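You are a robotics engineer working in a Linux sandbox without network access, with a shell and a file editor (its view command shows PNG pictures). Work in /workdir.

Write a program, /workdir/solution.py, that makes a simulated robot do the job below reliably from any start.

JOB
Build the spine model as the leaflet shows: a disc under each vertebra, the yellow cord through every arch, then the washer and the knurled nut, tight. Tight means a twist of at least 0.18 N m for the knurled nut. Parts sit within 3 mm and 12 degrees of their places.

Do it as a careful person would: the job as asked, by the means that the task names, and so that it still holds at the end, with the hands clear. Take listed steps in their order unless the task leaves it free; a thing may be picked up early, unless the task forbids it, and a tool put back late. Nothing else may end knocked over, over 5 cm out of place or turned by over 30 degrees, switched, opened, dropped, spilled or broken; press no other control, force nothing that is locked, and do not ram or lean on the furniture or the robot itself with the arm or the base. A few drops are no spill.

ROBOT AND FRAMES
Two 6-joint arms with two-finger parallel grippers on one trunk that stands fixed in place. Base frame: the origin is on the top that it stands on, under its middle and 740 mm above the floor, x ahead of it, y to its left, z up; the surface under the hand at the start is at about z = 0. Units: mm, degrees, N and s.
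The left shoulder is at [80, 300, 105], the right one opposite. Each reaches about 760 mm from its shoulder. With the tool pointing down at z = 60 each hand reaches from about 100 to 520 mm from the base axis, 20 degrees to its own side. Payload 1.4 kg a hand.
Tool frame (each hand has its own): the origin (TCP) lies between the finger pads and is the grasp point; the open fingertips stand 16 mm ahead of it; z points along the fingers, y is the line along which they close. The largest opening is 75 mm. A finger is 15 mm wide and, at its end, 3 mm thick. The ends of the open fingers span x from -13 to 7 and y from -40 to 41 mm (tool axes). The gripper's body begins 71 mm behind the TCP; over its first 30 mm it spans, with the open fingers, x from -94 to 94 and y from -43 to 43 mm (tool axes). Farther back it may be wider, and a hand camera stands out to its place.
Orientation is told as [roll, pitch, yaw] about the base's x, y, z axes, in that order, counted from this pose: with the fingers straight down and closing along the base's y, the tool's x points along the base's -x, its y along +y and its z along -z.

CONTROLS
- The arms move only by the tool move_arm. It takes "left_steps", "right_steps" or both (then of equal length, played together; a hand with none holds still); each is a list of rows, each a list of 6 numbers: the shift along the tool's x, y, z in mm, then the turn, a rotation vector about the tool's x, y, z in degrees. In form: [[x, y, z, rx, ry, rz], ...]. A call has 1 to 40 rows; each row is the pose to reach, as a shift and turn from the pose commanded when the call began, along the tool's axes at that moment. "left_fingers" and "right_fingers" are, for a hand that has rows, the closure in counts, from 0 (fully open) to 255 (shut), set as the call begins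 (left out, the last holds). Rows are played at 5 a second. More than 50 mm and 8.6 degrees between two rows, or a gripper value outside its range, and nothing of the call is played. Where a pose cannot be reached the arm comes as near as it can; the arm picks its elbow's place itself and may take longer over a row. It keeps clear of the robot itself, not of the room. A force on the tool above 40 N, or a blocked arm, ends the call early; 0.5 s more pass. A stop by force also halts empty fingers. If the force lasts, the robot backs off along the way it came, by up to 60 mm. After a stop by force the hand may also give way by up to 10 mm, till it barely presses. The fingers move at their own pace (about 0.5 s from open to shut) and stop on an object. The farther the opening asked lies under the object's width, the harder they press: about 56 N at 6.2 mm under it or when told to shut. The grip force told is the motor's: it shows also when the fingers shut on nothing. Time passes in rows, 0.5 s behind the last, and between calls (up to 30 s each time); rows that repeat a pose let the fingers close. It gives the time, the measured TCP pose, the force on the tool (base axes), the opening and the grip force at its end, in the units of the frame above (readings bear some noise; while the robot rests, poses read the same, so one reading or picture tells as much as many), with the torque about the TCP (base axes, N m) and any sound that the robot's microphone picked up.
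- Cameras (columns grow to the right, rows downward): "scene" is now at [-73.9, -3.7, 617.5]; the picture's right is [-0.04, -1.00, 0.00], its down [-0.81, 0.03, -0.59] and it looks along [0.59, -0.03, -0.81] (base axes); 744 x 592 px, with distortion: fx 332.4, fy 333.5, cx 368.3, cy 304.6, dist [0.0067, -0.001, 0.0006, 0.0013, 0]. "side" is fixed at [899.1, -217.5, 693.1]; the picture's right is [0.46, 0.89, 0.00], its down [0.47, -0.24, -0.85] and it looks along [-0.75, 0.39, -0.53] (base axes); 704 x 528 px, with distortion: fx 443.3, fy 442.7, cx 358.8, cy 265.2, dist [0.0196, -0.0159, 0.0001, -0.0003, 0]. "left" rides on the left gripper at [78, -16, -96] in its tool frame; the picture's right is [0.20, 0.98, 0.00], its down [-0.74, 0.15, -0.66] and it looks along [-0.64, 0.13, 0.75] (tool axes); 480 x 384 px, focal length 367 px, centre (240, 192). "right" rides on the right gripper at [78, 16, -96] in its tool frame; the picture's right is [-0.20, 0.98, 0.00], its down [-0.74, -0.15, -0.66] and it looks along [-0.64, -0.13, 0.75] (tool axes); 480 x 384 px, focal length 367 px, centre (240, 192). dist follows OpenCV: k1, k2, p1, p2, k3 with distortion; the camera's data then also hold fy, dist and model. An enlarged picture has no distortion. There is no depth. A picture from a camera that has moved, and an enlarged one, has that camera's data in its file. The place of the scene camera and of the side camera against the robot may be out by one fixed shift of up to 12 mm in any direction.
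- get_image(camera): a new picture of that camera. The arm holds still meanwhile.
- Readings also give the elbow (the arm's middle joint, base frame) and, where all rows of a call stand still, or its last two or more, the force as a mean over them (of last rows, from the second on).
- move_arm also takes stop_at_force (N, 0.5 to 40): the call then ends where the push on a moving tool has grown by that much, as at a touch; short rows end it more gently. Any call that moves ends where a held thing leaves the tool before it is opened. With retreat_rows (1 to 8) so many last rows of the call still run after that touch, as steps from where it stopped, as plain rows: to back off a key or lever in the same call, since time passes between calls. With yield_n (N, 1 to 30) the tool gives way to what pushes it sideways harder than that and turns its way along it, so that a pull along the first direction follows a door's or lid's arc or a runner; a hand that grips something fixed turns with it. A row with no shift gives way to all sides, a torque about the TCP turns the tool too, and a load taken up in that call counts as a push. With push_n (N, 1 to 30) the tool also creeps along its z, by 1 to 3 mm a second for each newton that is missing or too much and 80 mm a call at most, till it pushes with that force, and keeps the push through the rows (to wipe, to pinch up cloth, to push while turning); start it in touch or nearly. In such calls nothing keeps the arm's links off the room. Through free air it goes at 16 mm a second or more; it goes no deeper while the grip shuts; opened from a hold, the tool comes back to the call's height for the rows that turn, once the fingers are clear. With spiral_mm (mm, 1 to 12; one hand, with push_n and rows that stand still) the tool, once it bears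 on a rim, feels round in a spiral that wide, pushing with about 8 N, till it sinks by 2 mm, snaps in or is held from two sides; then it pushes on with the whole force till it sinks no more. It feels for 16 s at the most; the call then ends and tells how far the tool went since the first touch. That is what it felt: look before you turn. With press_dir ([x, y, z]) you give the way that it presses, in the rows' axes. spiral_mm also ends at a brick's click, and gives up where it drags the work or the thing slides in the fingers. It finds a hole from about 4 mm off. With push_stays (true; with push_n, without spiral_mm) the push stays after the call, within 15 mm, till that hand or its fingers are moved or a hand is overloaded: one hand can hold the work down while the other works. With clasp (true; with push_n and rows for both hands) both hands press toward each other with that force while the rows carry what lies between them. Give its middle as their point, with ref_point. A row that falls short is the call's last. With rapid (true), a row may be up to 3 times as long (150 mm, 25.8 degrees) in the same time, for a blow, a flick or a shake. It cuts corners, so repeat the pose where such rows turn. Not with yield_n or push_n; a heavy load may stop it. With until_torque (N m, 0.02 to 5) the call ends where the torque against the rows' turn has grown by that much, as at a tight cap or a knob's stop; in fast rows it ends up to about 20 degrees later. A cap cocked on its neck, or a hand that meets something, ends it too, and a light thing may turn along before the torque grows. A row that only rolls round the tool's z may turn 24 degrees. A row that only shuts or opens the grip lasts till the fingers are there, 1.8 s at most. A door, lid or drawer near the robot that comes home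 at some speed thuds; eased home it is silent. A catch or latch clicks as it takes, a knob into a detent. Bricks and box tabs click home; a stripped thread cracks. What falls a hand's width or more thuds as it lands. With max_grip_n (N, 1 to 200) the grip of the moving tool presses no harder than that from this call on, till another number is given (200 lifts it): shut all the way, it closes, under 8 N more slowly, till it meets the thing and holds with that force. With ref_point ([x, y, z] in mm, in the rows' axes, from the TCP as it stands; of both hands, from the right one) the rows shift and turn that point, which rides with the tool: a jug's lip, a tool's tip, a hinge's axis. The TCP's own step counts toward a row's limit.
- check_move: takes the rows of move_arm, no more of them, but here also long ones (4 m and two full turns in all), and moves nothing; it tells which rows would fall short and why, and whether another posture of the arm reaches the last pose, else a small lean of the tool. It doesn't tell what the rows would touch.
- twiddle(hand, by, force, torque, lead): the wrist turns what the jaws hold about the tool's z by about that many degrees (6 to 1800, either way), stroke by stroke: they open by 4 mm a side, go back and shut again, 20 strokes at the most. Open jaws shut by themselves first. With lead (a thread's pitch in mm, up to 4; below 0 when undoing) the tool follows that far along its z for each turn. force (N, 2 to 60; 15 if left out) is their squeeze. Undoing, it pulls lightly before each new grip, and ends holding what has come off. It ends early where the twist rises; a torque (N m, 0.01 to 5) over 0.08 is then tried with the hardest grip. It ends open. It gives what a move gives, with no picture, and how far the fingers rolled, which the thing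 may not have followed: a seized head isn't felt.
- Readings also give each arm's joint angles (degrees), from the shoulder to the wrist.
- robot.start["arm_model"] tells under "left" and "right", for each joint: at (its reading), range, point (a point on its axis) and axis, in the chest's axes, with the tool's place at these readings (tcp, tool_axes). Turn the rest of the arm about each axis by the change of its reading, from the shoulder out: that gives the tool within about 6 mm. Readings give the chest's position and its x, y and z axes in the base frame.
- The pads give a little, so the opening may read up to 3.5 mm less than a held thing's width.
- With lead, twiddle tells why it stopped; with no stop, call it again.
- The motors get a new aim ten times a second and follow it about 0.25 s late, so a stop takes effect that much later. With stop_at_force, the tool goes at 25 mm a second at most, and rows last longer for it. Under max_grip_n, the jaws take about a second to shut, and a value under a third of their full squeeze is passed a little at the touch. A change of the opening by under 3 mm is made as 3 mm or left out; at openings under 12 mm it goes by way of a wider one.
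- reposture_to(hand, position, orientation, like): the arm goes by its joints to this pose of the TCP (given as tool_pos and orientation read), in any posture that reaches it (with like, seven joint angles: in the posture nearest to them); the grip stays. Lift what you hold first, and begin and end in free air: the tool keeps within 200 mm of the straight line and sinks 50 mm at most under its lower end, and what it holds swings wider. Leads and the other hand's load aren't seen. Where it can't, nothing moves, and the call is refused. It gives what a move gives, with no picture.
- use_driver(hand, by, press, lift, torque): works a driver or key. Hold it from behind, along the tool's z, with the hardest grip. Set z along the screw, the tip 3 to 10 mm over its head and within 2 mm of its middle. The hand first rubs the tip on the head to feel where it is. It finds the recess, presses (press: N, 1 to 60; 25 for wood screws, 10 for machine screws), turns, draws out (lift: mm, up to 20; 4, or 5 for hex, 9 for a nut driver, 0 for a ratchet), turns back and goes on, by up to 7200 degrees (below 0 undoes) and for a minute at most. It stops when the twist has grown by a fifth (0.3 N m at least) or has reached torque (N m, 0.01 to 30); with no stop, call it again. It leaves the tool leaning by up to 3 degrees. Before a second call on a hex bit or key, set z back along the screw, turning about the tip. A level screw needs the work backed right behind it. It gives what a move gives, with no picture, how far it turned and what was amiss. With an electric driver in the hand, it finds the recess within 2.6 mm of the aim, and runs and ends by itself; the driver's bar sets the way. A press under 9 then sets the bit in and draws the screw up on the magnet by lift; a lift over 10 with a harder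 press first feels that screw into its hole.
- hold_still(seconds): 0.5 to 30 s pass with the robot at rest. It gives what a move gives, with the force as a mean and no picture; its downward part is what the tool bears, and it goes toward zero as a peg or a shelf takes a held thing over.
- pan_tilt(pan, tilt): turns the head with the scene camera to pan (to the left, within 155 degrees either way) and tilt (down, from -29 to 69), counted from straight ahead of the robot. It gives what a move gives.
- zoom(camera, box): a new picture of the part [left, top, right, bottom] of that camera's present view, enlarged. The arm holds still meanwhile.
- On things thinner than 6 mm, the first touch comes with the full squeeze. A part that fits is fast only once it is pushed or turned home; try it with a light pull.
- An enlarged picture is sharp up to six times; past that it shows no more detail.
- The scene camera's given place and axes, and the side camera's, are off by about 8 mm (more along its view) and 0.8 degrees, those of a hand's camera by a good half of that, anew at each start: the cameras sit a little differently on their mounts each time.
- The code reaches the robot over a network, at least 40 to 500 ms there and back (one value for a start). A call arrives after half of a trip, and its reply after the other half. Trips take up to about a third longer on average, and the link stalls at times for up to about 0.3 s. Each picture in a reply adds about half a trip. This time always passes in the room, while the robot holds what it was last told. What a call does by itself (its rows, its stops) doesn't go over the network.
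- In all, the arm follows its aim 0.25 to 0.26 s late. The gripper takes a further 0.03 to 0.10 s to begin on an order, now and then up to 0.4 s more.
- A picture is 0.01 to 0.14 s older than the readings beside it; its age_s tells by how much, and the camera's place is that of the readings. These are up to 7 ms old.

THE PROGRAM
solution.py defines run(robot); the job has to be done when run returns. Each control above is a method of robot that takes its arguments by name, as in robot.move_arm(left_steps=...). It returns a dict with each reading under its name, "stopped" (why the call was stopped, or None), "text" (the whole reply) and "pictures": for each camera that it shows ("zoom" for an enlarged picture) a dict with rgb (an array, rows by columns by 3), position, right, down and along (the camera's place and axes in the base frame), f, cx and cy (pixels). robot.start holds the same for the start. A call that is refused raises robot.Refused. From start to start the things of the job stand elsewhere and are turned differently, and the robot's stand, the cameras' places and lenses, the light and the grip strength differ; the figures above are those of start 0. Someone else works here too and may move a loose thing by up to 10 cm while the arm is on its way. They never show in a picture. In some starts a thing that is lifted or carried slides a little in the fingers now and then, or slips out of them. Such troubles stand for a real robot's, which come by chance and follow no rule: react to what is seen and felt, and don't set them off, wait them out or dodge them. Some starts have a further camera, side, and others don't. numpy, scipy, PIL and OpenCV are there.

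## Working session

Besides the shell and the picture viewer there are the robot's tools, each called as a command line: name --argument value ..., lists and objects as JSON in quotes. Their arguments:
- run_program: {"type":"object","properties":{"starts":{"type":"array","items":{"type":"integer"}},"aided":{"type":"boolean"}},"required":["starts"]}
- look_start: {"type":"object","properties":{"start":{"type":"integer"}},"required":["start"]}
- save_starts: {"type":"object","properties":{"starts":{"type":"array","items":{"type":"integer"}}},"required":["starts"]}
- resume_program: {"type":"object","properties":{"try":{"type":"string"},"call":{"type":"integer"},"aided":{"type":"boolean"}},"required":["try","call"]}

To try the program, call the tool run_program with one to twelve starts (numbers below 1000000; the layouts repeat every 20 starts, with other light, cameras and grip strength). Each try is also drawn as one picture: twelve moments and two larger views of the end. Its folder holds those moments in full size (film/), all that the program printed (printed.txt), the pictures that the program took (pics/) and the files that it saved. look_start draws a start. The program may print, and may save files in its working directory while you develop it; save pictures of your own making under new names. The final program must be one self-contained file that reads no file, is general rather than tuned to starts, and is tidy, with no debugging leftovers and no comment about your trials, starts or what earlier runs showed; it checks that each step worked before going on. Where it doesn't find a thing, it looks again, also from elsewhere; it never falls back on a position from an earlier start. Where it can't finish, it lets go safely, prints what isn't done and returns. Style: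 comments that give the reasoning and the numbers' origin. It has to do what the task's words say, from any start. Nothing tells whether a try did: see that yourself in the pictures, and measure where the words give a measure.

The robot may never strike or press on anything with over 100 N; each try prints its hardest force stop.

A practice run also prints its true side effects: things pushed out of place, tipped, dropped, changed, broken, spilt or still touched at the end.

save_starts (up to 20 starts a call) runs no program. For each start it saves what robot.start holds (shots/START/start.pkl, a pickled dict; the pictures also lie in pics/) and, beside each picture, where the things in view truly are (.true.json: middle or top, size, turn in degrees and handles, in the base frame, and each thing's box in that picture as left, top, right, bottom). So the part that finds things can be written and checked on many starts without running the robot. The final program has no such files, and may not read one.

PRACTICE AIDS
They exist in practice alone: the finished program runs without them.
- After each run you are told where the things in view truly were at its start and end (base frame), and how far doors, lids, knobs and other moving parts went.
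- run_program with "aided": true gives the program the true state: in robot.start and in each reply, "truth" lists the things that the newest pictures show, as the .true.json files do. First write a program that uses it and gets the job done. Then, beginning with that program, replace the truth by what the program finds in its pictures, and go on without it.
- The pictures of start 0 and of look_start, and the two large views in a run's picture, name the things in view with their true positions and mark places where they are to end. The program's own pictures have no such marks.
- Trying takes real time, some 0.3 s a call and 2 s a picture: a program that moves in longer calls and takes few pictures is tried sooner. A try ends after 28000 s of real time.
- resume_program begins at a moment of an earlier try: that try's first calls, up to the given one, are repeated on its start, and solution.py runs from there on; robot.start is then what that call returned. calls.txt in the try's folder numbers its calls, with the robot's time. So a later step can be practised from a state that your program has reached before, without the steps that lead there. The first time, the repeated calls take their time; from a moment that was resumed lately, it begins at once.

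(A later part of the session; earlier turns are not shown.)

```bash
cd /workdir && cat src/30_parts.py src/40_space.py src/80_hands.py
```

```text
# ------------------------------------------------------------------ shapes

# Sizes were measured in enlarged pictures. A part's origin is the bottom of its hole;
# a vertebra's x axis points to its arch. The stand's origin is under the rod, on the
# mat, and its x axis points to the cord.
MAT_TOP, MAT_HALF = 10.0, np.array([150.0, 270.0])
ROD_RADIUS, ROD_TOP, SEAT = 3.0, 238.0, 62.0
THREAD_RADIUS, THREAD_START, PITCH = 2.7, 220.0, 1.0
NUT_RESTS = ROD_TOP - 11        # the nut slides this far down before its thread takes
CORD_RADIUS, CORD_TOP, CORD_BEHIND = 5.0, 216.0, 30.5
CORD_TIP = np.array([CORD_BEHIND, 0, CORD_TOP])
BASE_HALF, BASE_TOP, BASE_BEHIND = 65.0, 12.0, 12.5


class Shape:
    """Upright elliptic drums (half axes, bottom, top), rods (ends, radius) and boxes."""

    def __init__(self, drums=(), rods=(), boxes=()):
        self.drums, self.boxes = drums, [np.array(box, float) for box in boxes]
        self.starts, self.ends, self.radii = (np.array([rod[k] for rod in rods], float) for k in range(3))
        corners = [[s * a, s * b, z] for a, b, *heights in drums for z in heights for s in (-1, 1)]
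        corners += [end + s * r for *ends, r in zip(self.starts, self.ends, self.radii)
                    for end in ends for s in (-1, 1)]
        corners += [corner for box in self.boxes for corner in box]
        self.low, self.high = np.min(corners, axis=0), np.max(corners, axis=0)

    def distance(self, p):
        """Distance of points from the surface, below zero inside."""
        found = []
        for a, b, bottom, top in self.drums:
            radial = np.hypot(p[:, 0], p[:, 1]) * (1 - 1 / (np.hypot(p[:, 0] / a, p[:, 1] / b) + 1e-9))
            found.append(beyond(np.c_[radial, np.maximum(bottom - p[:, 2], p[:, 2] - top)]))
        for low, high in self.boxes:
            found.append(beyond(np.maximum(low - p, p - high)))
        if len(self.radii):
            along = self.ends - self.starts
            apart = p[:, None] - self.starts
            share = np.clip((apart * along).sum(axis=2) / ((along ** 2).sum(axis=1) + 1e-9), 0, 1)
            found.append((np.linalg.norm(apart - share[..., None] * along, axis=2) - self.radii).min(axis=1))
        return np.min(found, axis=0)

    @cached_property
    def balls(self):
        """Balls (centre, radius) that stand for the shape where it is carried or hides something."""
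        ring = level(np.arange(0, 360, 22.5))
        out = [[*spot, r] for start, end, r in zip(self.starts, self.ends, self.radii)
               for spot in np.linspace(start, end, int(np.linalg.norm(end - start) / (1.5 * r)) + 2)]
        for a, b, bottom, top in self.drums:
            r = min(a, (top - bottom) / 2)
            out += [[*(spot * [a - 2, b - 2, 0] + z * UP), 2] for z in (bottom + 2, top - 2) for spot in ring]
            out += [[*(spot * [a - r, b - r, 0] + (top - r) * UP), r] for spot in ring[::2]]
        return np.array(out)


def beyond(gaps):
    return np.linalg.norm(np.maximum(gaps, 0), axis=-1) + np.minimum(gaps.max(axis=-1), 0)


class Kind:
    """A sort of part. Its body is made of convex pieces, each a list of rings (inset, z)."""

    def __init__(self, name, half_axes, pieces, tone, rods=(), hole=3.75, hue=None):
        self.name, self.half_axes, self.pieces = name, np.array(half_axes), pieces
        self.tone, self.hole, self.hue = np.array(tone, np.float32), hole, hue
        self.radius, self.height = half_axes[1], pieces[-1][-1][1]
        self.shape = Shape([(*(self.half_axes - min(rings)[0]), rings[0][1], rings[-1][1]) for rings in pieces], rods)


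def hue_tone(hue):
    """Weights of the log colour channels under which this hue stands out."""
    return 0.8 * np.cos(np.radians(2 * hue - np.array([0, 120, 240])))


def vertebra(colour, half_width, wing, hue):
    rods = [((44, 0, 10), (67, 0, 7), 3.3), ((44, 0, 10), (67, 0, 13), 3.3)]
    for s in (-1, 1):
        joint = (28, 15.7 * s, 14)
        rods += [((12, 14 * s, 14), joint, 3.5), (joint, (44, 0, 10), 5), (joint, (34, wing * s, 16), 3.5),
                 (joint, (39.6, 15.8 * s, 24), 3.9), ((44, 4 * s, 10), (44, 9 * s, 7), 3.5)]
    body = [[(1, 0), (0, 1.5), (2.5, 11.5)], [(2.5, 11.5), (0, 21.5), (1, 23)]]
    return Kind(colour + ' vertebra', (18.3, half_width), body, hue_tone(hue), rods, hue=hue)


DISC = Kind('disc', (20.5, 20.5), [[(1.5, 0), (0.4, 2), (0, 4), (0.4, 6), (1.5, 8)]], (0.6, 0.2, 0.2))
WASHER = Kind('washer', (13, 13), [[(0, 0), (0, 4)]], (0, 0, 0))
NUT = Kind('nut', (13.7, 13.7), [[(5.7, 0), (5.7, 4)], [(1, 4), (0, 5), (0, 14), (1, 15)]], (-0.33,) * 3, hole=3.3)
# From the bottom up, as the leaflet numbers them; the hue is OpenCV's, 0 to 180.
VERTEBRAE = [vertebra('purple', 24.5, 36.3, 138), vertebra('blue', 24.0, 38.3, 109),
             vertebra('green', 23.4, 41.1, 68), vertebra('orange', 22.6, 37.4, 11),
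             vertebra('red', 21.7, 32.3, 0)]
ORDER = [kind for bone in VERTEBRAE for kind in (DISC, bone)] + [WASHER, NUT]

ROD = Shape(rods=[((0, 0, SEAT), (0, 0, ROD_TOP - 1), ROD_RADIUS)])
CORD = Shape(rods=[((CORD_BEHIND, 0, SEAT - 15), (CORD_BEHIND, 0, CORD_TOP - CORD_RADIUS), CORD_RADIUS)])
PEDESTAL = Shape(drums=[(24, 28, 0, SEAT)], rods=[((8, -33, 43), (8, 33, 43), 13)],
                 boxes=[[(BASE_BEHIND - BASE_HALF, -BASE_HALF, 0), (BASE_BEHIND + BASE_HALF, BASE_HALF, BASE_TOP)]])

# What stands round the job. The leaflet (A3, on two fins) and the equipment have their origins at
# the foot of the side that faces the mat; the cloth is in the mat's frame, the post in the robot's.
LEAFLET_LEAN = 30.0
LEAFLET = Shape(boxes=[[(-2, -210, 0), (6, 210, 305)], [(0, -160, 0), (130, 160, 230)]])
EQUIPMENT = Shape(boxes=[[(-170, -400, -10), (420, -5, 100)]])
CLOTH = Shape(rods=[((190, 425, -10), (210, 425, -10), 120)])
POST = Shape(rods=[((0, 0, 0), (0, 0, 50), 55), ((0, 0, 50), (-60, 0, 600), 40)])


class Part:
    def __init__(self, kind, pose):
        self.kind, self.pose = kind, pose

    @property
    def place(self):
        return self.pose[:3, 3]

    @property
    def top(self):
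        return apply(self.pose, self.kind.height * UP)

    def with_top(self, top):
        return Part(self.kind, moved(self.pose, top - self.top))

    @property
    def yaw(self):
        return bearing(self.pose[:3, 0])

    @property
    def slope(self):
        return np.degrees(np.arccos(min(1, self.pose[2, 2])))


# --------------------------------------------------------- keeping clear

# A finger in the tool frame, from pictures of one hand by the other: at each z its
# flared edge's x and its thickness. Its other edge runs straight, at FINGER_EDGE.
FINGER = [(16, -4, 3), (10, -9, 4.5), (5, -13, 5.5), (0, -17, 6.5), (-7, -23, 8), (-15, -31, 10),
          (-25, -42, 13), (-35, -54, 16), (-45, -68, 20), (-58, -91, 24)]
FINGER_EDGE = 7.0
LINK_BALLS = 11         # so many of an arm's balls, the last ones, lie behind the hand
# The hull of its last 36 mm as its own camera shows it, from the inner corner at that edge.
FINGERTIP = np.array([(-1.3, 0, 0), (0, 0, -1.3), (0, 2.5, 0), (-11, 0, 0), (-11, 2.5, 0), (0, -0.5, -16),
                      (0, 5.5, -16), (0, -1, -36), (0, 8.9, -36), (-41, -1, -36)])


def hand_balls(side, width):
    """Balls (centre, radius) that fill the fingers, the gripper's body and its camera."""
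    out = []
    for z, flare, thick in FINGER:
        r = thick / 2
        for x in np.linspace(flare + r, FINGER_EDGE - r, int((FINGER_EDGE - flare) / max(r * 1.3, 4)) + 1):
            out += [(x, s * (width / 2 + r), min(z, 16 - r), r) for s in (-1, 1)]
    out += [(-85, y, -69, 6) for y in range(-24, 25, 8)]
    out += [(x, y, -75, 12) for x in range(-72, 1, 14) for y in (-32, -16, 0, 16, 32)]
    out += [(-84, 0, -96, 15)] + [(-44, 0, z, 32) for z in (-110, -140, -170)]
    out += [(x, -side * (x + 14) * 0.18, -116, 7) for x in range(0, 75, 12)]
    return np.array(out + [(89, -side * 19, -110, 18)])


def arm_balls(arm, postures, width=None, load=None):
    """Centres (for each posture) and radii of the balls of hand and load, then of the links."""
    links = arm.links(postures)
    hand = hand_balls(arm.side, arm.width if width is None else width)
    if load:
        held = load[0].kind.shape.balls
        hand = np.vstack([hand, np.c_[apply(load[1], held[:, :3]), held[:, 3]]])
    p = arm.points
    groups = [(5, apply(arm.tool, hand[:, :3]), hand[:, 3]),
              (3, np.array([p[3], p[4], p[4] + 25 * arm.axes[4]]), [48, 42, 42]),
              (2, np.linspace(p[2], p[3], 6)[:-1] + [0, 0, 30], [62, 45, 45, 45, 45]),
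              (1, np.linspace(p[1], p[2], 5)[1:-1], [45] * 3)]
    centres = [balls @ links[:, j, :3, :3].transpose(0, 2, 1) + links[:, None, j, :3, 3] for j, balls, _ in groups]
    return np.concatenate(centres, axis=1), np.concatenate([radii for *_, radii in groups])


def clearance(arm, postures, things, width=None, load=None, floor=MAT_TOP):
    """For each posture, the least gap up to 40 mm to the things, each a (shape, pose) or the other arm."""
    centres, radii = arm_balls(arm, postures, width, load)
    gaps = np.minimum(centres[..., 2] - floor - radii, 40)
    for thing in things:
        if isinstance(thing, Arm):
            gaps[:, 0] = np.minimum(gaps[:, 0], arms_apart(arm, postures, thing, thing.q, width, load))
            continue
        shape, pose = thing
        local = (centres - pose[:3, 3]) @ pose[:3, :3]
        near = np.maximum(shape.low - local, local - shape.high).max(axis=2) - radii < gaps
        if near.any():
            gaps[near] = np.minimum(gaps[near], shape.distance(local[near]) - np.broadcast_to(radii, near.shape)[near])
    # The robot's guard, which goes by the motors, keeps the hand off its own upper arm and off a box round either base.
    elbow = arm.links(postures)[:, 1] @ np.r_[arm.points[2], 1]
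    own = [np.linalg.norm(centres - arm.points[1] - s * (elbow[:, None, :3] - arm.points[1]), axis=2) - 55
           for s in (0, 0.2, 0.4, 0.6)]
    own += [beyond(np.abs(each - arm.points[0] * [1, side, 0]) - [50, 112, 80]) for side in (-1, 1)
            for each in (centres, arm_balls(arm, postures - arm.offset, width, load)[0])]
    gaps[:, :-LINK_BALLS] = np.minimum(gaps, np.min(own, axis=0) - radii)[:, :-LINK_BALLS]
    return gaps.min(axis=1)


def arms_apart(arm, postures, other, at, width=None, load=None):
    """The gap to the other arm at a posture, both as it is and as the robot's guard reckons it from the motors."""
    gaps = []
    for as_read in (0, 1):
        mine, my_radii = arm_balls(arm, postures - as_read * arm.offset, width, load)
        theirs, their_radii = arm_balls(other, at[None] - as_read * other.offset, load=other.load)
        theirs, their_radii = np.vstack([theirs[0], other.points[:2]]), np.r_[their_radii, 55, 55]
        apart = cdist(mine.reshape(-1, 3), theirs) - their_radii
        gaps.append((apart.min(axis=1).reshape(len(postures), -1) - my_radii).min(axis=1) - 5)
    return np.minimum(*gaps)


def dense(way, step=1.5):
    """The corners of a way in joint space, joined by postures this many degrees apart."""
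    legs = [np.linspace(a, b, int(np.abs(b - a).max() / step) + 2)[1:] for a, b in zip(way[:-1], way[1:])]
    return np.vstack(legs)


def find_way(arm, goal, things, margin=14.0):
    """Postures from here to the goal that keep the margin, or what the two ends have of it."""
    ends = np.array([arm.q, goal])
    at_ends = clearance(arm, ends, things, load=arm.load)

    def free(a, b):
        way = dense([a, b])
        # The margin is asked in full from 12 degrees away from either end.
        away = np.abs(way[:, None] - ends).max(axis=2) / 12
        needed = np.minimum(margin, (at_ends - 1 + away * (margin - np.minimum(at_ends, 0))).min(axis=1))
        return all((clearance(arm, way[k::4], things, load=arm.load) >= needed[k::4]).all()
                   for k in range(min(4, len(way))))

    if free(*ends):
        return dense(ends)
    # Two trees grow from the ends toward random postures, mostly near the direct way.
    random = np.random.default_rng(0)
    trees = [[[ends[0]]], [[ends[1]]]]
    for attempt in range(700):
        near = ends[0] + random.random() * (ends[1] - ends[0])
        target = near + random.normal(size=6) * (10 + attempt / 10) + [0, -10, 10, 0, 0, 0]
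        if arm.room(target) < 3 or clearance(arm, target[None], things, load=arm.load)[0] < margin:
            continue
        reached = []
        for tree in trees:
            branch = min(tree, key=lambda b: np.abs(b[-1] - target).max())
            for start in (tree[0], branch)[:1 + (branch is not tree[0])]:
                if free(start[-1], target):
                    tree.append(start + [target])
                    reached.append(tree[-1])
                    break
        if len(reached) == 2:
            way = reached[0] + reached[1][-2::-1]
            for k in range(len(way) - 2, 0, -1):
                if free(way[k - 1], way[k + 1]):
                    del way[k]
            return dense(way)
    raise Trouble(f'the {arm.name} arm finds no free way')



# ------------------------------------------------------- picking parts up

# The arms reach the rod's top only with the fingers leaning by 40 degrees or more, and
# past 48 the hand's camera comes too near the mat while they pick.
THREADING_TILTS, ALL_TILTS = (45, 41), (-25, -12, 0, 15, 30, 45)
SQUEEZE = 25.0          # firm enough for parts of a few dozen grams
LEEWAY = 14.0           # the fingers open this much wider than the part
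STAND_OFF = 50.0        # from here the hand still passes over a lying vertebra


def grip_pose(tilt, azimuth, above=0.5):
    """The tool in a part's frame: fingertips beside the hole, this far above the underside."""
    pose = hand_pose(0 * UP, tilt, azimuth)
    lowest = apply(pose, FINGERTIP + [FINGER_EDGE, 0, 16])[:, 2].min()
    # An upright finger meets the part with the middle of its end, a leaning one with its corner.
    touching = apply(pose, [FINGER_EDGE - np.interp(tilt, [-25, 0, 45], [10, 5.5, 0.7]), 0, 15.4])
    return moved(pose, [-touching[0], -touching[1], above - lowest])


def gripped_width(kind, grip):
    return 2 * np.linalg.norm(kind.half_axes * grip[:2, 1])


def askew(grip):
    """By how many degrees the jaws are turned from a vertebra's widest span."""
    return abs(wrap(2 * heading(grip))) / 2


def grips_for(kind, tilts):
    """Grips that suit a part. A vertebra's body is oval, and its processes leave little room."""
    if kind not in VERTEBRAE:
        # Leaning fingers that fall short squeeze a round part forward, so they reach 1 mm past its middle.
        return [moved(grip_pose(tilt, azimuth, 5.0 if kind is NUT else 0.3), tilt / 45 * level(azimuth))
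                for tilt in tilts for azimuth in range(0, 360, 10)]
    grips = []
    for tilt in tilts:
        for azimuth in np.add.outer([0, 180], np.arange(-30, 31, 5)).flat:
            for above in (0.5, 5, 9):
                grip = grip_pose(tilt, azimuth, above)
                balls = np.vstack([hand_balls(1, gripped_width(kind, grip) + more) for more in (4, LEEWAY)])
                if (kind.shape.distance(apply(grip, balls[:, :3])) - balls[:, 3]).min() > 1.9:
                    grips.append(grip)
                    break
    return grips


def drawn_back(pose, distance):
    """The tool on its way to or from a grip, on which the part stays in its camera's view."""
    return moved(pose, distance * unit(0.5 * UP - pose[:3, 2]))


class Handler(Bench):
    """Picks up and puts down loose parts."""

    def __init__(self, robot):
        super().__init__(robot)
        self.failed = []                # arm and tool pose of each grip that did not work

    def rate_grips(self, arm, part, pose, grips, leeway=LEEWAY):
        """How well each grip can be made on the part in this pose, up to 10; below zero it cannot.

        With less leeway for the fingers, the hand may also come closer to other things.
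        """
        rating = np.full(len(grips), -1.0)
        if not grips:
            return rating
        backs = (0, 20, STAND_OFF)
        postures, room = arm.ik(np.array([drawn_back(pose @ grip, back) for grip in grips for back in backs]))
        room = room.reshape(-1, len(backs)).min(axis=1) - 3
        postures = postures[np.repeat(room > 0, len(backs))]
        if len(postures):
            width = 2 * part.kind.radius + leeway
            gaps = clearance(arm, postures, self.things(arm, [part, self.other(arm)]), width, floor=-99) + 10 - leeway
            # Only the slim fingertips may brush the mat or the table.
            centres, radii = arm_balls(arm, postures, width)
            ground = MAT_TOP * (inside_mat(self.mat, centres) > -radii) + np.where(radii > 5, 6, -2.5)
            gaps[(centres[..., 2] - radii < ground).any(axis=1)] = -1
            rating[room > 0] = np.minimum(np.minimum(gaps.reshape(-1, len(backs)).min(axis=1), room[room > 0]), 10)
        # Stretched out, the arm sags and follows badly, so that is a last resort.
        rating = np.minimum(rating, max(0.5, (575 - np.linalg.norm(pose[:3, 3] - arm.points[0])) / 3))
        for pose_then in (pose_then for arm_then, pose_then in self.failed if arm_then is arm):
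            differ = np.linalg.inv(pose_then) @ pose @ np.array(grips)
            rating[(np.linalg.norm(differ[:, :3, 3], axis=1) < 12) & (np.linalg.norm(turn_of(differ), axis=1) < 18)] = -1
        return rating

    def look_at(self, arm, part, reach):
        """Measure a lying part with this hand's camera, and note where it is."""
        view = self.eyes[arm].look(part.top, part.kind.shape.high[1] + reach + 8)
        sighting = Sighting(view, part, reach, 1.5, self.screens([part]))
        if part.kind in VERTEBRAE:
            orient([sighting], [UP], (6, 3))
        show(part.kind.name, sighting)
        if not sighting.convinces(0.45):
            self.loose.remove(part)
            raise Trouble(f'the {part.kind.name} is not where it was')
        sighting = Sighting(view, sighting.part, 1.5, 4.0, self.screens([part]))
        sighting.sharpen(5, np.eye(3) if part.slope > 5 else [UP])
        show(part.kind.name, sighting)
        log('look', part.kind.name, sighting.score, sighting.part.place, sighting.part.place - part.place, wrap(sighting.part.yaw - part.yaw), sighting.part.slope)
        part.pose = sighting.part.pose

    def pick(self, arm, part, grip, leeway=LEEWAY):
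        width = gripped_width(part.kind, grip)
        # Until it has worked the grip counts as failed, so that a second try comes from elsewhere.
        self.failed.append((arm, part.pose @ grip))
        arm.open_to(width + leeway)
        self.go(arm, arm.ik(drawn_back(part.pose @ grip, STAND_OFF))[0])
        self.look_at(arm, part, 12)
        goal = part.pose @ grip
        arm.slide(drawn_back(goal, 24))
        arm.slide(drawn_back(goal, 8))
        # The fingertips may now touch the mat, so the rest is not used for trimming.
        arm.slide(goal, trim=False)
        log('arrived', arm.pose[:3, 3] - goal[:3, 3])
        if arm.pose[2, 3] - goal[2, 3] > 0.7:
            arm.slide(moved(goal, (goal[2, 3] - arm.pose[2, 3]) * UP), trim=False)
        arm.fingers(255, 7, max_grip_n=SQUEEZE)
        log('gripped', arm.width, width, arm.reading('grasp_force'), arm.pose[:3, 3] - goal[:3, 3])
        # The pads and a disc's rubber give by up to 4 mm.
        if not -6 < arm.width - width < 3:
            arm.open_to(width + leeway)
            arm.slide(drawn_back(goal, STAND_OFF))
            raise Trouble(f'the fingers did not close on the {part.kind.name}')
        self.failed.pop()
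        held = np.linalg.inv(arm.pose) @ part.pose
        held[1, 3] = 0                  # the jaws centre it
        self.loose.remove(part)
        arm.load, arm.grip = (part, held), grip
        arm.slide(drawn_back(arm.pose, STAND_OFF))

    @staticmethod
    def holds(arm):
        """Whether the load is still between the fingers."""
        arm.fingers(255, 5)
        return arm.width > min(arm.load[0].kind.half_axes)

    def let_go(self, arm):
        """Open the fingers and draw them back; gives the part."""
        part, held = arm.load
        part.pose, arm.load = arm.pose @ held, None
        arm.open_to(gripped_width(part.kind, np.linalg.inv(held)) + LEEWAY - 3)
        arm.slide(drawn_back(arm.pose, STAND_OFF))
        return part

    def put_down(self, arm, pose):
        goal = pose @ np.linalg.inv(arm.load[1])
        self.go(arm, arm.ik(drawn_back(goal, STAND_OFF))[0])
        arm.slide(moved(goal, 32 * UP))
        arm.slide(moved(goal, 7 * UP))
        arm.slide(moved(goal, -2 * UP), 30, trim=False)
        self.loose.append(self.let_go(arm))
        self.loose[-1].pose = rigid([*self.loose[-1].place[:2], pose[2, 3]], self.loose[-1].yaw * UP)

    def set_aside(self, arm):
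        """Lay the held part on a new place, as near as may be to the open middle of this arm's side."""
        part, grip = arm.load[0], arm.grip
        # However the part has slid or tipped, the hand comes down as it did to pick it up.
        arm.load = part, np.linalg.inv(grip)
        yaws = [swing - heading(grip) for swing in (0, 30, -30)]
        for pose in self.free_poses(arm, part, apply(self.mat, [0, 165 * arm.side, 0]), yaws):
            if np.linalg.norm(pose[:3, 3] - part.place) > 40 and self.rate_grips(arm, part, pose, [grip])[0] > 5:
                return self.put_down(arm, pose)
        self.put_down(arm, part.pose)

    def free_poses(self, arm, part, near, yaws):
        """Poses on the mat where the part can lie clear of all else, the nearest first.

        The yaws are counted from the direction in which the arm reaches out to the place.
        """
        spots = apply(self.mat, [(x, y, 0) for x in range(-120, 121, 30) for y in range(-240, 241, 30)])
        spots = sorted([np.r_[near[:2], MAT_TOP], *spots], key=lambda spot: np.linalg.norm(spot - near))
        balls, things = part.kind.shape.balls, self.things(arm, [part, self.other(arm)])
        for spot in spots:
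            for yaw in yaws:
                pose = rigid(spot, (bearing(spot - arm.points[0]) + yaw) * UP)
                centres = apply(pose, balls[:, :3])
                if inside_mat(self.mat, spot) > 28 and all(
                        (shape.distance(apply(np.linalg.inv(at), centres)) - balls[:, 3]).min() > 10 for shape, at in things):
                    yield pose
```

```bash
cd /workdir && cat src/90_job.py
```

```text
# ----------------------------------------------------------------- the job

HOVER = 30.0            # a carried part arrives this far above the rod


class Builder(Handler):
    """Stacks the parts on the rod."""

    next_up = None          # the part that was last picked up to be threaded
    setbacks = 0            # how often the present step has gone wrong

    @property
    def seat(self):
        """The height above the mat at which the next part comes to rest."""
        return NUT_RESTS if len(self.stack) == len(ORDER) - 1 else SEAT + sum(part.kind.height for part in self.stack)

    def on_rod(self, height):
        return self.stand @ rigid(height * UP)

    def lowest(self, arm, kind, grip):
        """How far down the rod this grip can take a part, and the joints' least room on the way."""
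        heights = np.r_[ROD_TOP + HOVER, np.arange(ROD_TOP, self.seat, -6), self.seat]
        postures, room = arm.ik(np.array([self.on_rod(height) @ grip for height in heights]))
        things = self.things(arm, [self.other(arm), *self.stack])
        gaps = clearance(arm, postures, things, gripped_width(kind, grip))
        count = np.argmax(np.r_[(room < 4) | (gaps < 3), True])
        return (heights[count - 1], room[:count].min()) if count else (np.inf, -1)

    def threading_grips(self, arm, kind):
        """The grips with which this arm can thread a part, in the stand's frame, the best first."""
        grips = [grip for grip in grips_for(kind, THREADING_TILTS) if kind is NUT or kind is WASHER or askew(grip) < 45]
        room = arm.ik(np.array([self.on_rod(ROD_TOP) @ grip for grip in grips]))[1]
        rated = []
        for grip in np.array(grips)[room > 8]:
            height, room = self.lowest(arm, kind, grip)
            # The rod meets the palm 110 mm above the fingertips; the first parts slide the rest.
            if height <= max(self.seat, ROD_TOP - 80):
                rated.append((min(room, 20) - height / 2 - 0.4 * askew(grip) * (kind in VERTEBRAE), grip))
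        return [grip for _, grip in sorted(rated, key=lambda pair: -pair[0])]

    def fetch(self, kind):
        """Pick up a part of this kind ready for threading, or else lay it where that can be done."""
        self.next_up = None
        if not any(part.kind is kind for part in self.loose):
            self.search(kind)
        parts = [part for part in self.loose if part.kind is kind]
        if not parts:
            raise Trouble(f'no {kind.name} is to be seen')
        wanted = {arm: self.threading_grips(arm, kind) for arm in self.arms}
        if kind not in VERTEBRAE:
            # A round part may be taken from any side.
            wanted = {arm: grips_for(kind, THREADING_TILTS) if grips else [] for arm, grips in wanted.items()}
        options = [(rating - 0.15 * k * (kind in VERTEBRAE) + 5 * grips[k][2, 2] - np.linalg.norm(part.place - arm.points[0]) / 100
                    - 0.01 * abs(wrap(heading(part.pose @ grips[k]) - bearing(part.place - arm.points[0]))),
                    arm, part, grips[k])
                   for arm, grips in wanted.items() for part in parts
                   for k, rating in enumerate(self.rate_grips(arm, part, part.pose, grips)) if rating > 1]
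        if options:
            rating, arm, part, grip = max(options, key=lambda option: option[0])
            log('fetch', kind.name, arm.name, rating, part.place, 'az', heading(grip), 'above', grip[2, 3])
            self.next_up = part
            self.pick(arm, part, grip)
        elif not self.stage(parts, wanted):
            # Next best is to get it into the open, or else the parts that lie nearest to it.
            apart = {part: np.linalg.norm(part.place - parts[0].place) for part in self.loose}
            others = [part for part in sorted(apart, key=apart.get) if 0 < apart[part] < 120]
            if not any(self.shift(part, leeway) for part in parts + others for leeway in (LEEWAY, LEEWAY / 2)):
                raise Trouble(f'no hand can get at the {kind.name}')

    def shift(self, part, leeway):
        """Set a part aside by its freest grip; tells whether there was one."""
        grips = grips_for(part.kind, ALL_TILTS)
        options = [(rating - 0.1 * askew(grip) * (part.kind in VERTEBRAE) - grip[2, 0], arm, grip) for arm in self.arms
                   for rating, grip in zip(self.rate_grips(arm, part, part.pose, grips, leeway), grips) if rating > 0]
        if options:
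            _, arm, grip = max(options, key=lambda option: option[0])
            log('shift', part.kind.name, arm.name, leeway)
            self.pick(arm, part, grip, leeway)
            self.set_aside(arm)
        return bool(options)

    def stage(self, parts, wanted):
        """Move one of the parts to a place and turn in which a wanted grip is free; tells whether it could."""
        grips = grips_for(parts[0].kind, ALL_TILTS)
        options = [(self.rate_grips(arm, part, part.pose, grips), arm, part) for arm in self.arms for part in parts]
        for here, arm, part in sorted(options, key=lambda option: -option[0].max()):
            usable = [grip for grip, rating in zip(grips, here) if rating > max(0, here.max() - 6)]
            for taker in (arm, self.other(arm)) if usable else ():
                best = wanted[taker][:4] if part.kind in VERTEBRAE else wanted[taker][::2]
                swings = (0, 25, -25, 50, -50) if part.kind in VERTEBRAE else (0, 60, -60, 120, -120, 180)
                for pose in self.free_poses(taker, part, part.place, [swing - heading(grip) for swing in swings for grip in best[:1]]):
                    if self.rate_grips(taker, part, pose, best).max() < 8:
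                        continue
                    there = self.rate_grips(arm, part, pose, usable)
                    if there.max() > 3:
                        merit = np.minimum(there, self.rate_grips(arm, part, part.pose, usable)) - 99 * (there <= 3)
                        grip = usable[np.argmax(merit - [0.2 * askew(g) * (part.kind in VERTEBRAE) for g in usable])]
                        log('stage', part.kind.name, arm.name, part.place, part.yaw, '->', pose[:3, 3], bearing(pose[:3, 0]), 'grip', grip[:3, 2], askew(grip))
                        self.pick(arm, part, grip)
                        self.put_down(arm, pose)
                        return True
        return False

    def watch(self, arm):
        """Bring the other hand's camera to where it sees the rod's top across this hand."""
        other, grip = self.other(arm), np.linalg.inv(arm.load[1])
        azimuth = heading(self.stand @ grip)
        # After a setback it looks from elsewhere, which also changes the background.
        wishes = [(distance, 45 + dip, azimuth + arm.side * apart, dip)
                  for apart in np.roll((90, 100, 80, 112, 68, 125), -(self.setbacks % 4))
                  for distance in (275, 255, 235) for dip in (0, 6, 12)]
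        lowered = arm.ik(self.on_rod(ROD_TOP) @ grip)[0]
        for posture in self.vantages(other, self.on_rod(ROD_TOP)[:3, 3], wishes, 12):
            if arms_apart(other, posture[None], arm, lowered)[0] > 10:
                return self.go(other, posture)
        raise Trouble('the free hand finds no view of the rod')

    def look_across(self, arm):
        half = 0.6 * arm.load[0].kind.shape.high[0] + 34
        return self.eyes[self.other(arm)].look(self.on_rod(ROD_TOP + 5)[:3, 3], half)

    def sight_rod(self, view):
        """Where a view shows the rod's top, and the level axis across that line of sight."""
        bare = np.clip(self.seat + 3, ROD_TOP - 36, ROD_TOP - 14)
        patch, outline = rod_patch(view, self.stand[:3, 3], bare, ROD_TOP - 3, 12, 5.0, self.screens([ROD, CORD, *self.stack]))
        score, shift = locate_rod(patch, outline, 12)
        show('rod', patch, outline, shift, score)
        if score < 0.3:
            raise Trouble('the rod is not where it was')
        # The cameras disagree by some mm; the stand's place is kept near their mean.
        self.move_stand(rigid((score > 0.55) * shift[0] / 4 * patch.axes[0]))
        return patch.point(shift), unit(np.cross(patch.point(shift) - patch.eye, UP))

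    @staticmethod
    def sight_held(view, part, reach, across, screens=None):
        """A held part as a view shows it; across is how far it is trusted sideways."""
        rough = Sighting(view, part, reach, 2.0, screens)
        # Seen nearly edge-on, a lean toward the camera looks like one away from it, so only a turn within the
        # picture is sought. The black nut's cannot be told against the black fingers; its bore forgives 7 degrees.
        lean = [unit(rough.patch.axes[2] * [1, 1, 0])] * (part.kind is not NUT)
        if isinstance(view, Stencil):
            axes = lean
            orient([rough], axes, (5, 2))
        else:
            yaw = [UP] * (part.kind in VERTEBRAE)
            axes = lean + yaw
            orient([rough], yaw, (4, 2))
        show('rough', rough)
        if rough.score < 0.25:
            raise Trouble(f'the {part.kind.name} does not sit right in the fingers')
        fine = Sighting(view, rough.part, (across, 1), 4.0, screens).sharpen(across, axes, 3, across)
        show('fine', fine)
        log('seen', view.camera.name, rough.score, fine.part.place - part.place, turn_of(fine.part.pose @ np.linalg.inv(part.pose)))
        return fine.part

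    def sight_side(self, arm, backdrop, reach):
        """Note how the other hand sees the part slid and tipped between the jaws.

        Gives the axis across that view, and how far along it hole and rod are apart. As both are
        in one picture, errors of the camera's own place cancel.
        """
        part, view = Part(arm.load[0].kind, arm.pose @ arm.load[1]), self.look_across(arm)
        rod, side_on = self.sight_rod(view)
        seen = self.sight_held(Stencil(view, backdrop), part, reach, 1.0)
        ahead = side_on @ (seen.place - rod)
        jaws, along = arm.pose[:3, 1], np.cross(arm.pose[:3, 1], UP)
        place = part.place + along * (ahead - side_on @ (part.place - self.stand[:3, 3])) / (side_on @ along)
        # The two arms disagree on heights by up to 4 mm, and the jaws hold the part midway.
        higher = seen.place[2] - part.place[2]
        place += (higher - np.clip(higher, -4, 4)) * UP + (arm.pose[:3, 3] - place) @ jaws * jaws
        arm.load = arm.load[0], np.linalg.inv(arm.pose) @ moved(seen.pose, place - seen.place)
        return side_on, ahead

    def sight_hole(self, arm, backdrop):
        """Note how the part sits in the fingers, and give how far its hole stands beside the rod."""
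        side_on, ahead = self.sight_side(arm, backdrop, (9, 7))
        seen = Part(arm.load[0].kind, arm.pose @ arm.load[1])
        view = self.eyes[arm].look(seen.place - 8 * UP, 0.4 * seen.kind.shape.high[0] + 30)
        rod, head_on = self.sight_rod(view)
        # The fingertips hide a small part's sides from their own camera, but they hold it midway.
        across = 1.0 if seen.kind in VERTEBRAE else 0.3
        own = self.sight_held(view, seen, (2.5 * across, seen.kind.height / 4 + 4), across,
                              self.screens([ROD, CORD, *self.stack]))
        arm.load = arm.load[0], np.linalg.inv(arm.pose) @ own.pose
        return np.linalg.solve([side_on, head_on, UP], [ahead, head_on @ (own.place - rod), 0])

    def line_up(self, arm):
        """Bring the held part just over the rod; gives the tool's pose that sets it on the tip."""
        kind, held = arm.load[0].kind, arm.load[1]
        if kind not in VERTEBRAE:
            # A round part's own x axis is free, so it is renamed to suit the best grip.
            swing = heading(np.linalg.inv(held)) - heading(self.threading_grips(arm, kind)[0])
            arm.load = arm.load[0], held @ rigid(turn=swing * UP)
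        hover = self.on_rod(ROD_TOP + HOVER) @ np.linalg.inv(arm.load[1])
        # The room behind the rod is full of look-alikes, so it is first pictured with the part held high.
        self.go(arm, arm.ik(hand_pose(hover[:3, 3] + 35 * UP, 55, heading(hover)))[0])
        self.watch(arm)
        checkpoint(self)
        backdrop = self.look_across(arm)
        arm.slide(hover)
        # On its way the part may have slid by most of its height.
        self.sight_side(arm, backdrop, (16, 0.75 * kind.height + 5))
        arm.slide(moved(hover, (self.on_rod(ROD_TOP + 14) - hover @ arm.load[1])[:3, 3]))
        for count, gap in enumerate((8, 4, 10, 5, 4)):
            beside = self.sight_hole(arm, backdrop)
            now = arm.pose @ arm.load[1]
            turn = turn_of(self.stand @ np.linalg.inv(now)) * [1, 1, kind in VERTEBRAE]
            # The holes leave 3 degrees of play.
            goal = turned(arm.pose, turn * (np.linalg.norm(turn) > (2 if count else 1)), now[:3, 3])
            goal = moved(goal, (MAT_TOP + ROD_TOP - now[2, 3]) * UP - beside)
            log('beside', beside, turn, now[2, 3] - MAT_TOP - ROD_TOP)
            if not 30 < np.degrees(np.arccos(-goal[2, 2])) < 72:
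                raise Trouble(f'the {kind.name} has tipped too far in the fingers')
            # The joints stick and slip, so short moves are no better than about 1.5 mm.
            if count and np.linalg.norm(beside) < 1.6 + 0.4 * count and np.linalg.norm(turn) < 3 + count / 2:
                return goal
            arm.slide(moved(goal, gap * UP))
        raise Trouble(f'the {kind.name} does not come over the rod')

    def lower(self, arm, goal):
        """Take the held part down the rod, rubbing it about lightly where it catches; tells whether it got there."""
        self.make_way(arm, arm.line(goal), 3)
        arm.slide(goal, 30, trim=False)
        for stroke in (3.0, 4.0, 5.5):
            short = arm.pose[2, 3] - goal[2, 3]
            log('lower', (goal @ arm.load[1])[2, 3] - MAT_TOP, arm.pose[:3, 3] - goal[:3, 3], arm.reading('force'))
            if short < 4:
                break
            # Aimed 3 mm too low, the arm bears down with about 1 N while it draws a star.
            star = [moved(goal, (short - 3) * UP + stroke * way) for way in level(157.5 * np.arange(9))]
            arm.play(np.repeat(arm.ik(np.array(star + [goal]), arm.aim)[0], 3, axis=0), trim=False)
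        return arm.pose[2, 3] - goal[2, 3] < 6.5

    def thread(self, arm):
        """Lower the held part down the rod and let go of it."""
        kind = arm.load[0].kind
        on_tip = self.line_up(arm)
        checkpoint(self)
        end = min(self.lowest(arm, kind, np.linalg.inv(arm.load[1]))[0], max(self.seat, ROD_TOP - 60))
        try:
            # It may catch on the rod's tip, on the step under the thread and on the cord's tip.
            for height in sorted({max(end, h) for h in (ROD_TOP - 9, THREAD_START - 7, CORD_TOP - 20, end)}, reverse=True):
                if not self.lower(arm, moved(on_tip, (height - ROD_TOP) * UP)) and height >= CORD_TOP - 20:
                    raise Trouble(f'the {kind.name} catches on its way down')
        except Trouble:
            arm.slide(moved(on_tip, HOVER * UP), trim=False)
            raise
        self.settle(arm)

    def settle(self, arm):
        """Let go of a part over the rod; it counts as stacked once it is seen on its seat."""
        part = self.let_go(arm)
        part.pose = self.on_rod(self.seat)
        self.stack.append(part)
        if not self.seen_seated(arm, part):
            self.stack.pop()
            self.review()
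            if sum(other.kind is part.kind for other in self.loose + self.stack) == ORDER.count(part.kind):
                raise Trouble(f'the {part.kind.name} has fallen beside the rod')
            # It lies nowhere else, so it is on the rod; the next part's height will tell the rest.
            log('UNSURE', part.kind.name)
            part.pose = self.on_rod(self.seat)
            self.stack.append(part)

    def sight_stacked(self, view, part, reach):
        return Sighting(view, part, reach, 3.0, self.screens([ROD, PEDESTAL, *self.stack])).sharpen(1, [UP])

    def seen_seated(self, arm, part):
        """Whether the part shows at its seat's height, from one of up to three sides."""
        azimuth = heading(arm.pose)
        for swings in ((15, 5), (35, 45), (-10, -25)):
            wishes = [(distance, tilt, azimuth - arm.side * swing, 5) for swing in swings
                      for distance in (210, 240, 180) for tilt in (42, 32, 22, 52)]
            for posture in self.vantages(arm, part.top, wishes, 12, [self.other(arm)])[:1]:
                self.go(arm, posture)
                sighting = self.sight_stacked(self.eyes[arm].look(part.top, 55), part, 7)
                show('seated', sighting)
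                log('seated', part.kind.name, sighting.score, sighting.part.place - part.place, turn_of(sighting.part.pose @ np.linalg.inv(part.pose)))
                # The arm sags a little up here, so heights read about 2 mm too high.
                if sighting.score > (0.33 if part.kind in VERTEBRAE else 0.4) and abs(sighting.part.place[2] - part.place[2] - 2) < 4.5:
                    return True
        return False

    def add(self, kind):
        """Get a part of this kind from wherever it lies onto the stack."""
        for _ in range(4):
            for arm in self.arms:
                if arm.load and arm.load[0] is self.next_up:
                    return self.thread(arm)
                if arm.load:
                    self.set_aside(arm)
            self.fetch(kind)
        raise Trouble(f'the {kind.name} does not come to lie within reach')
```

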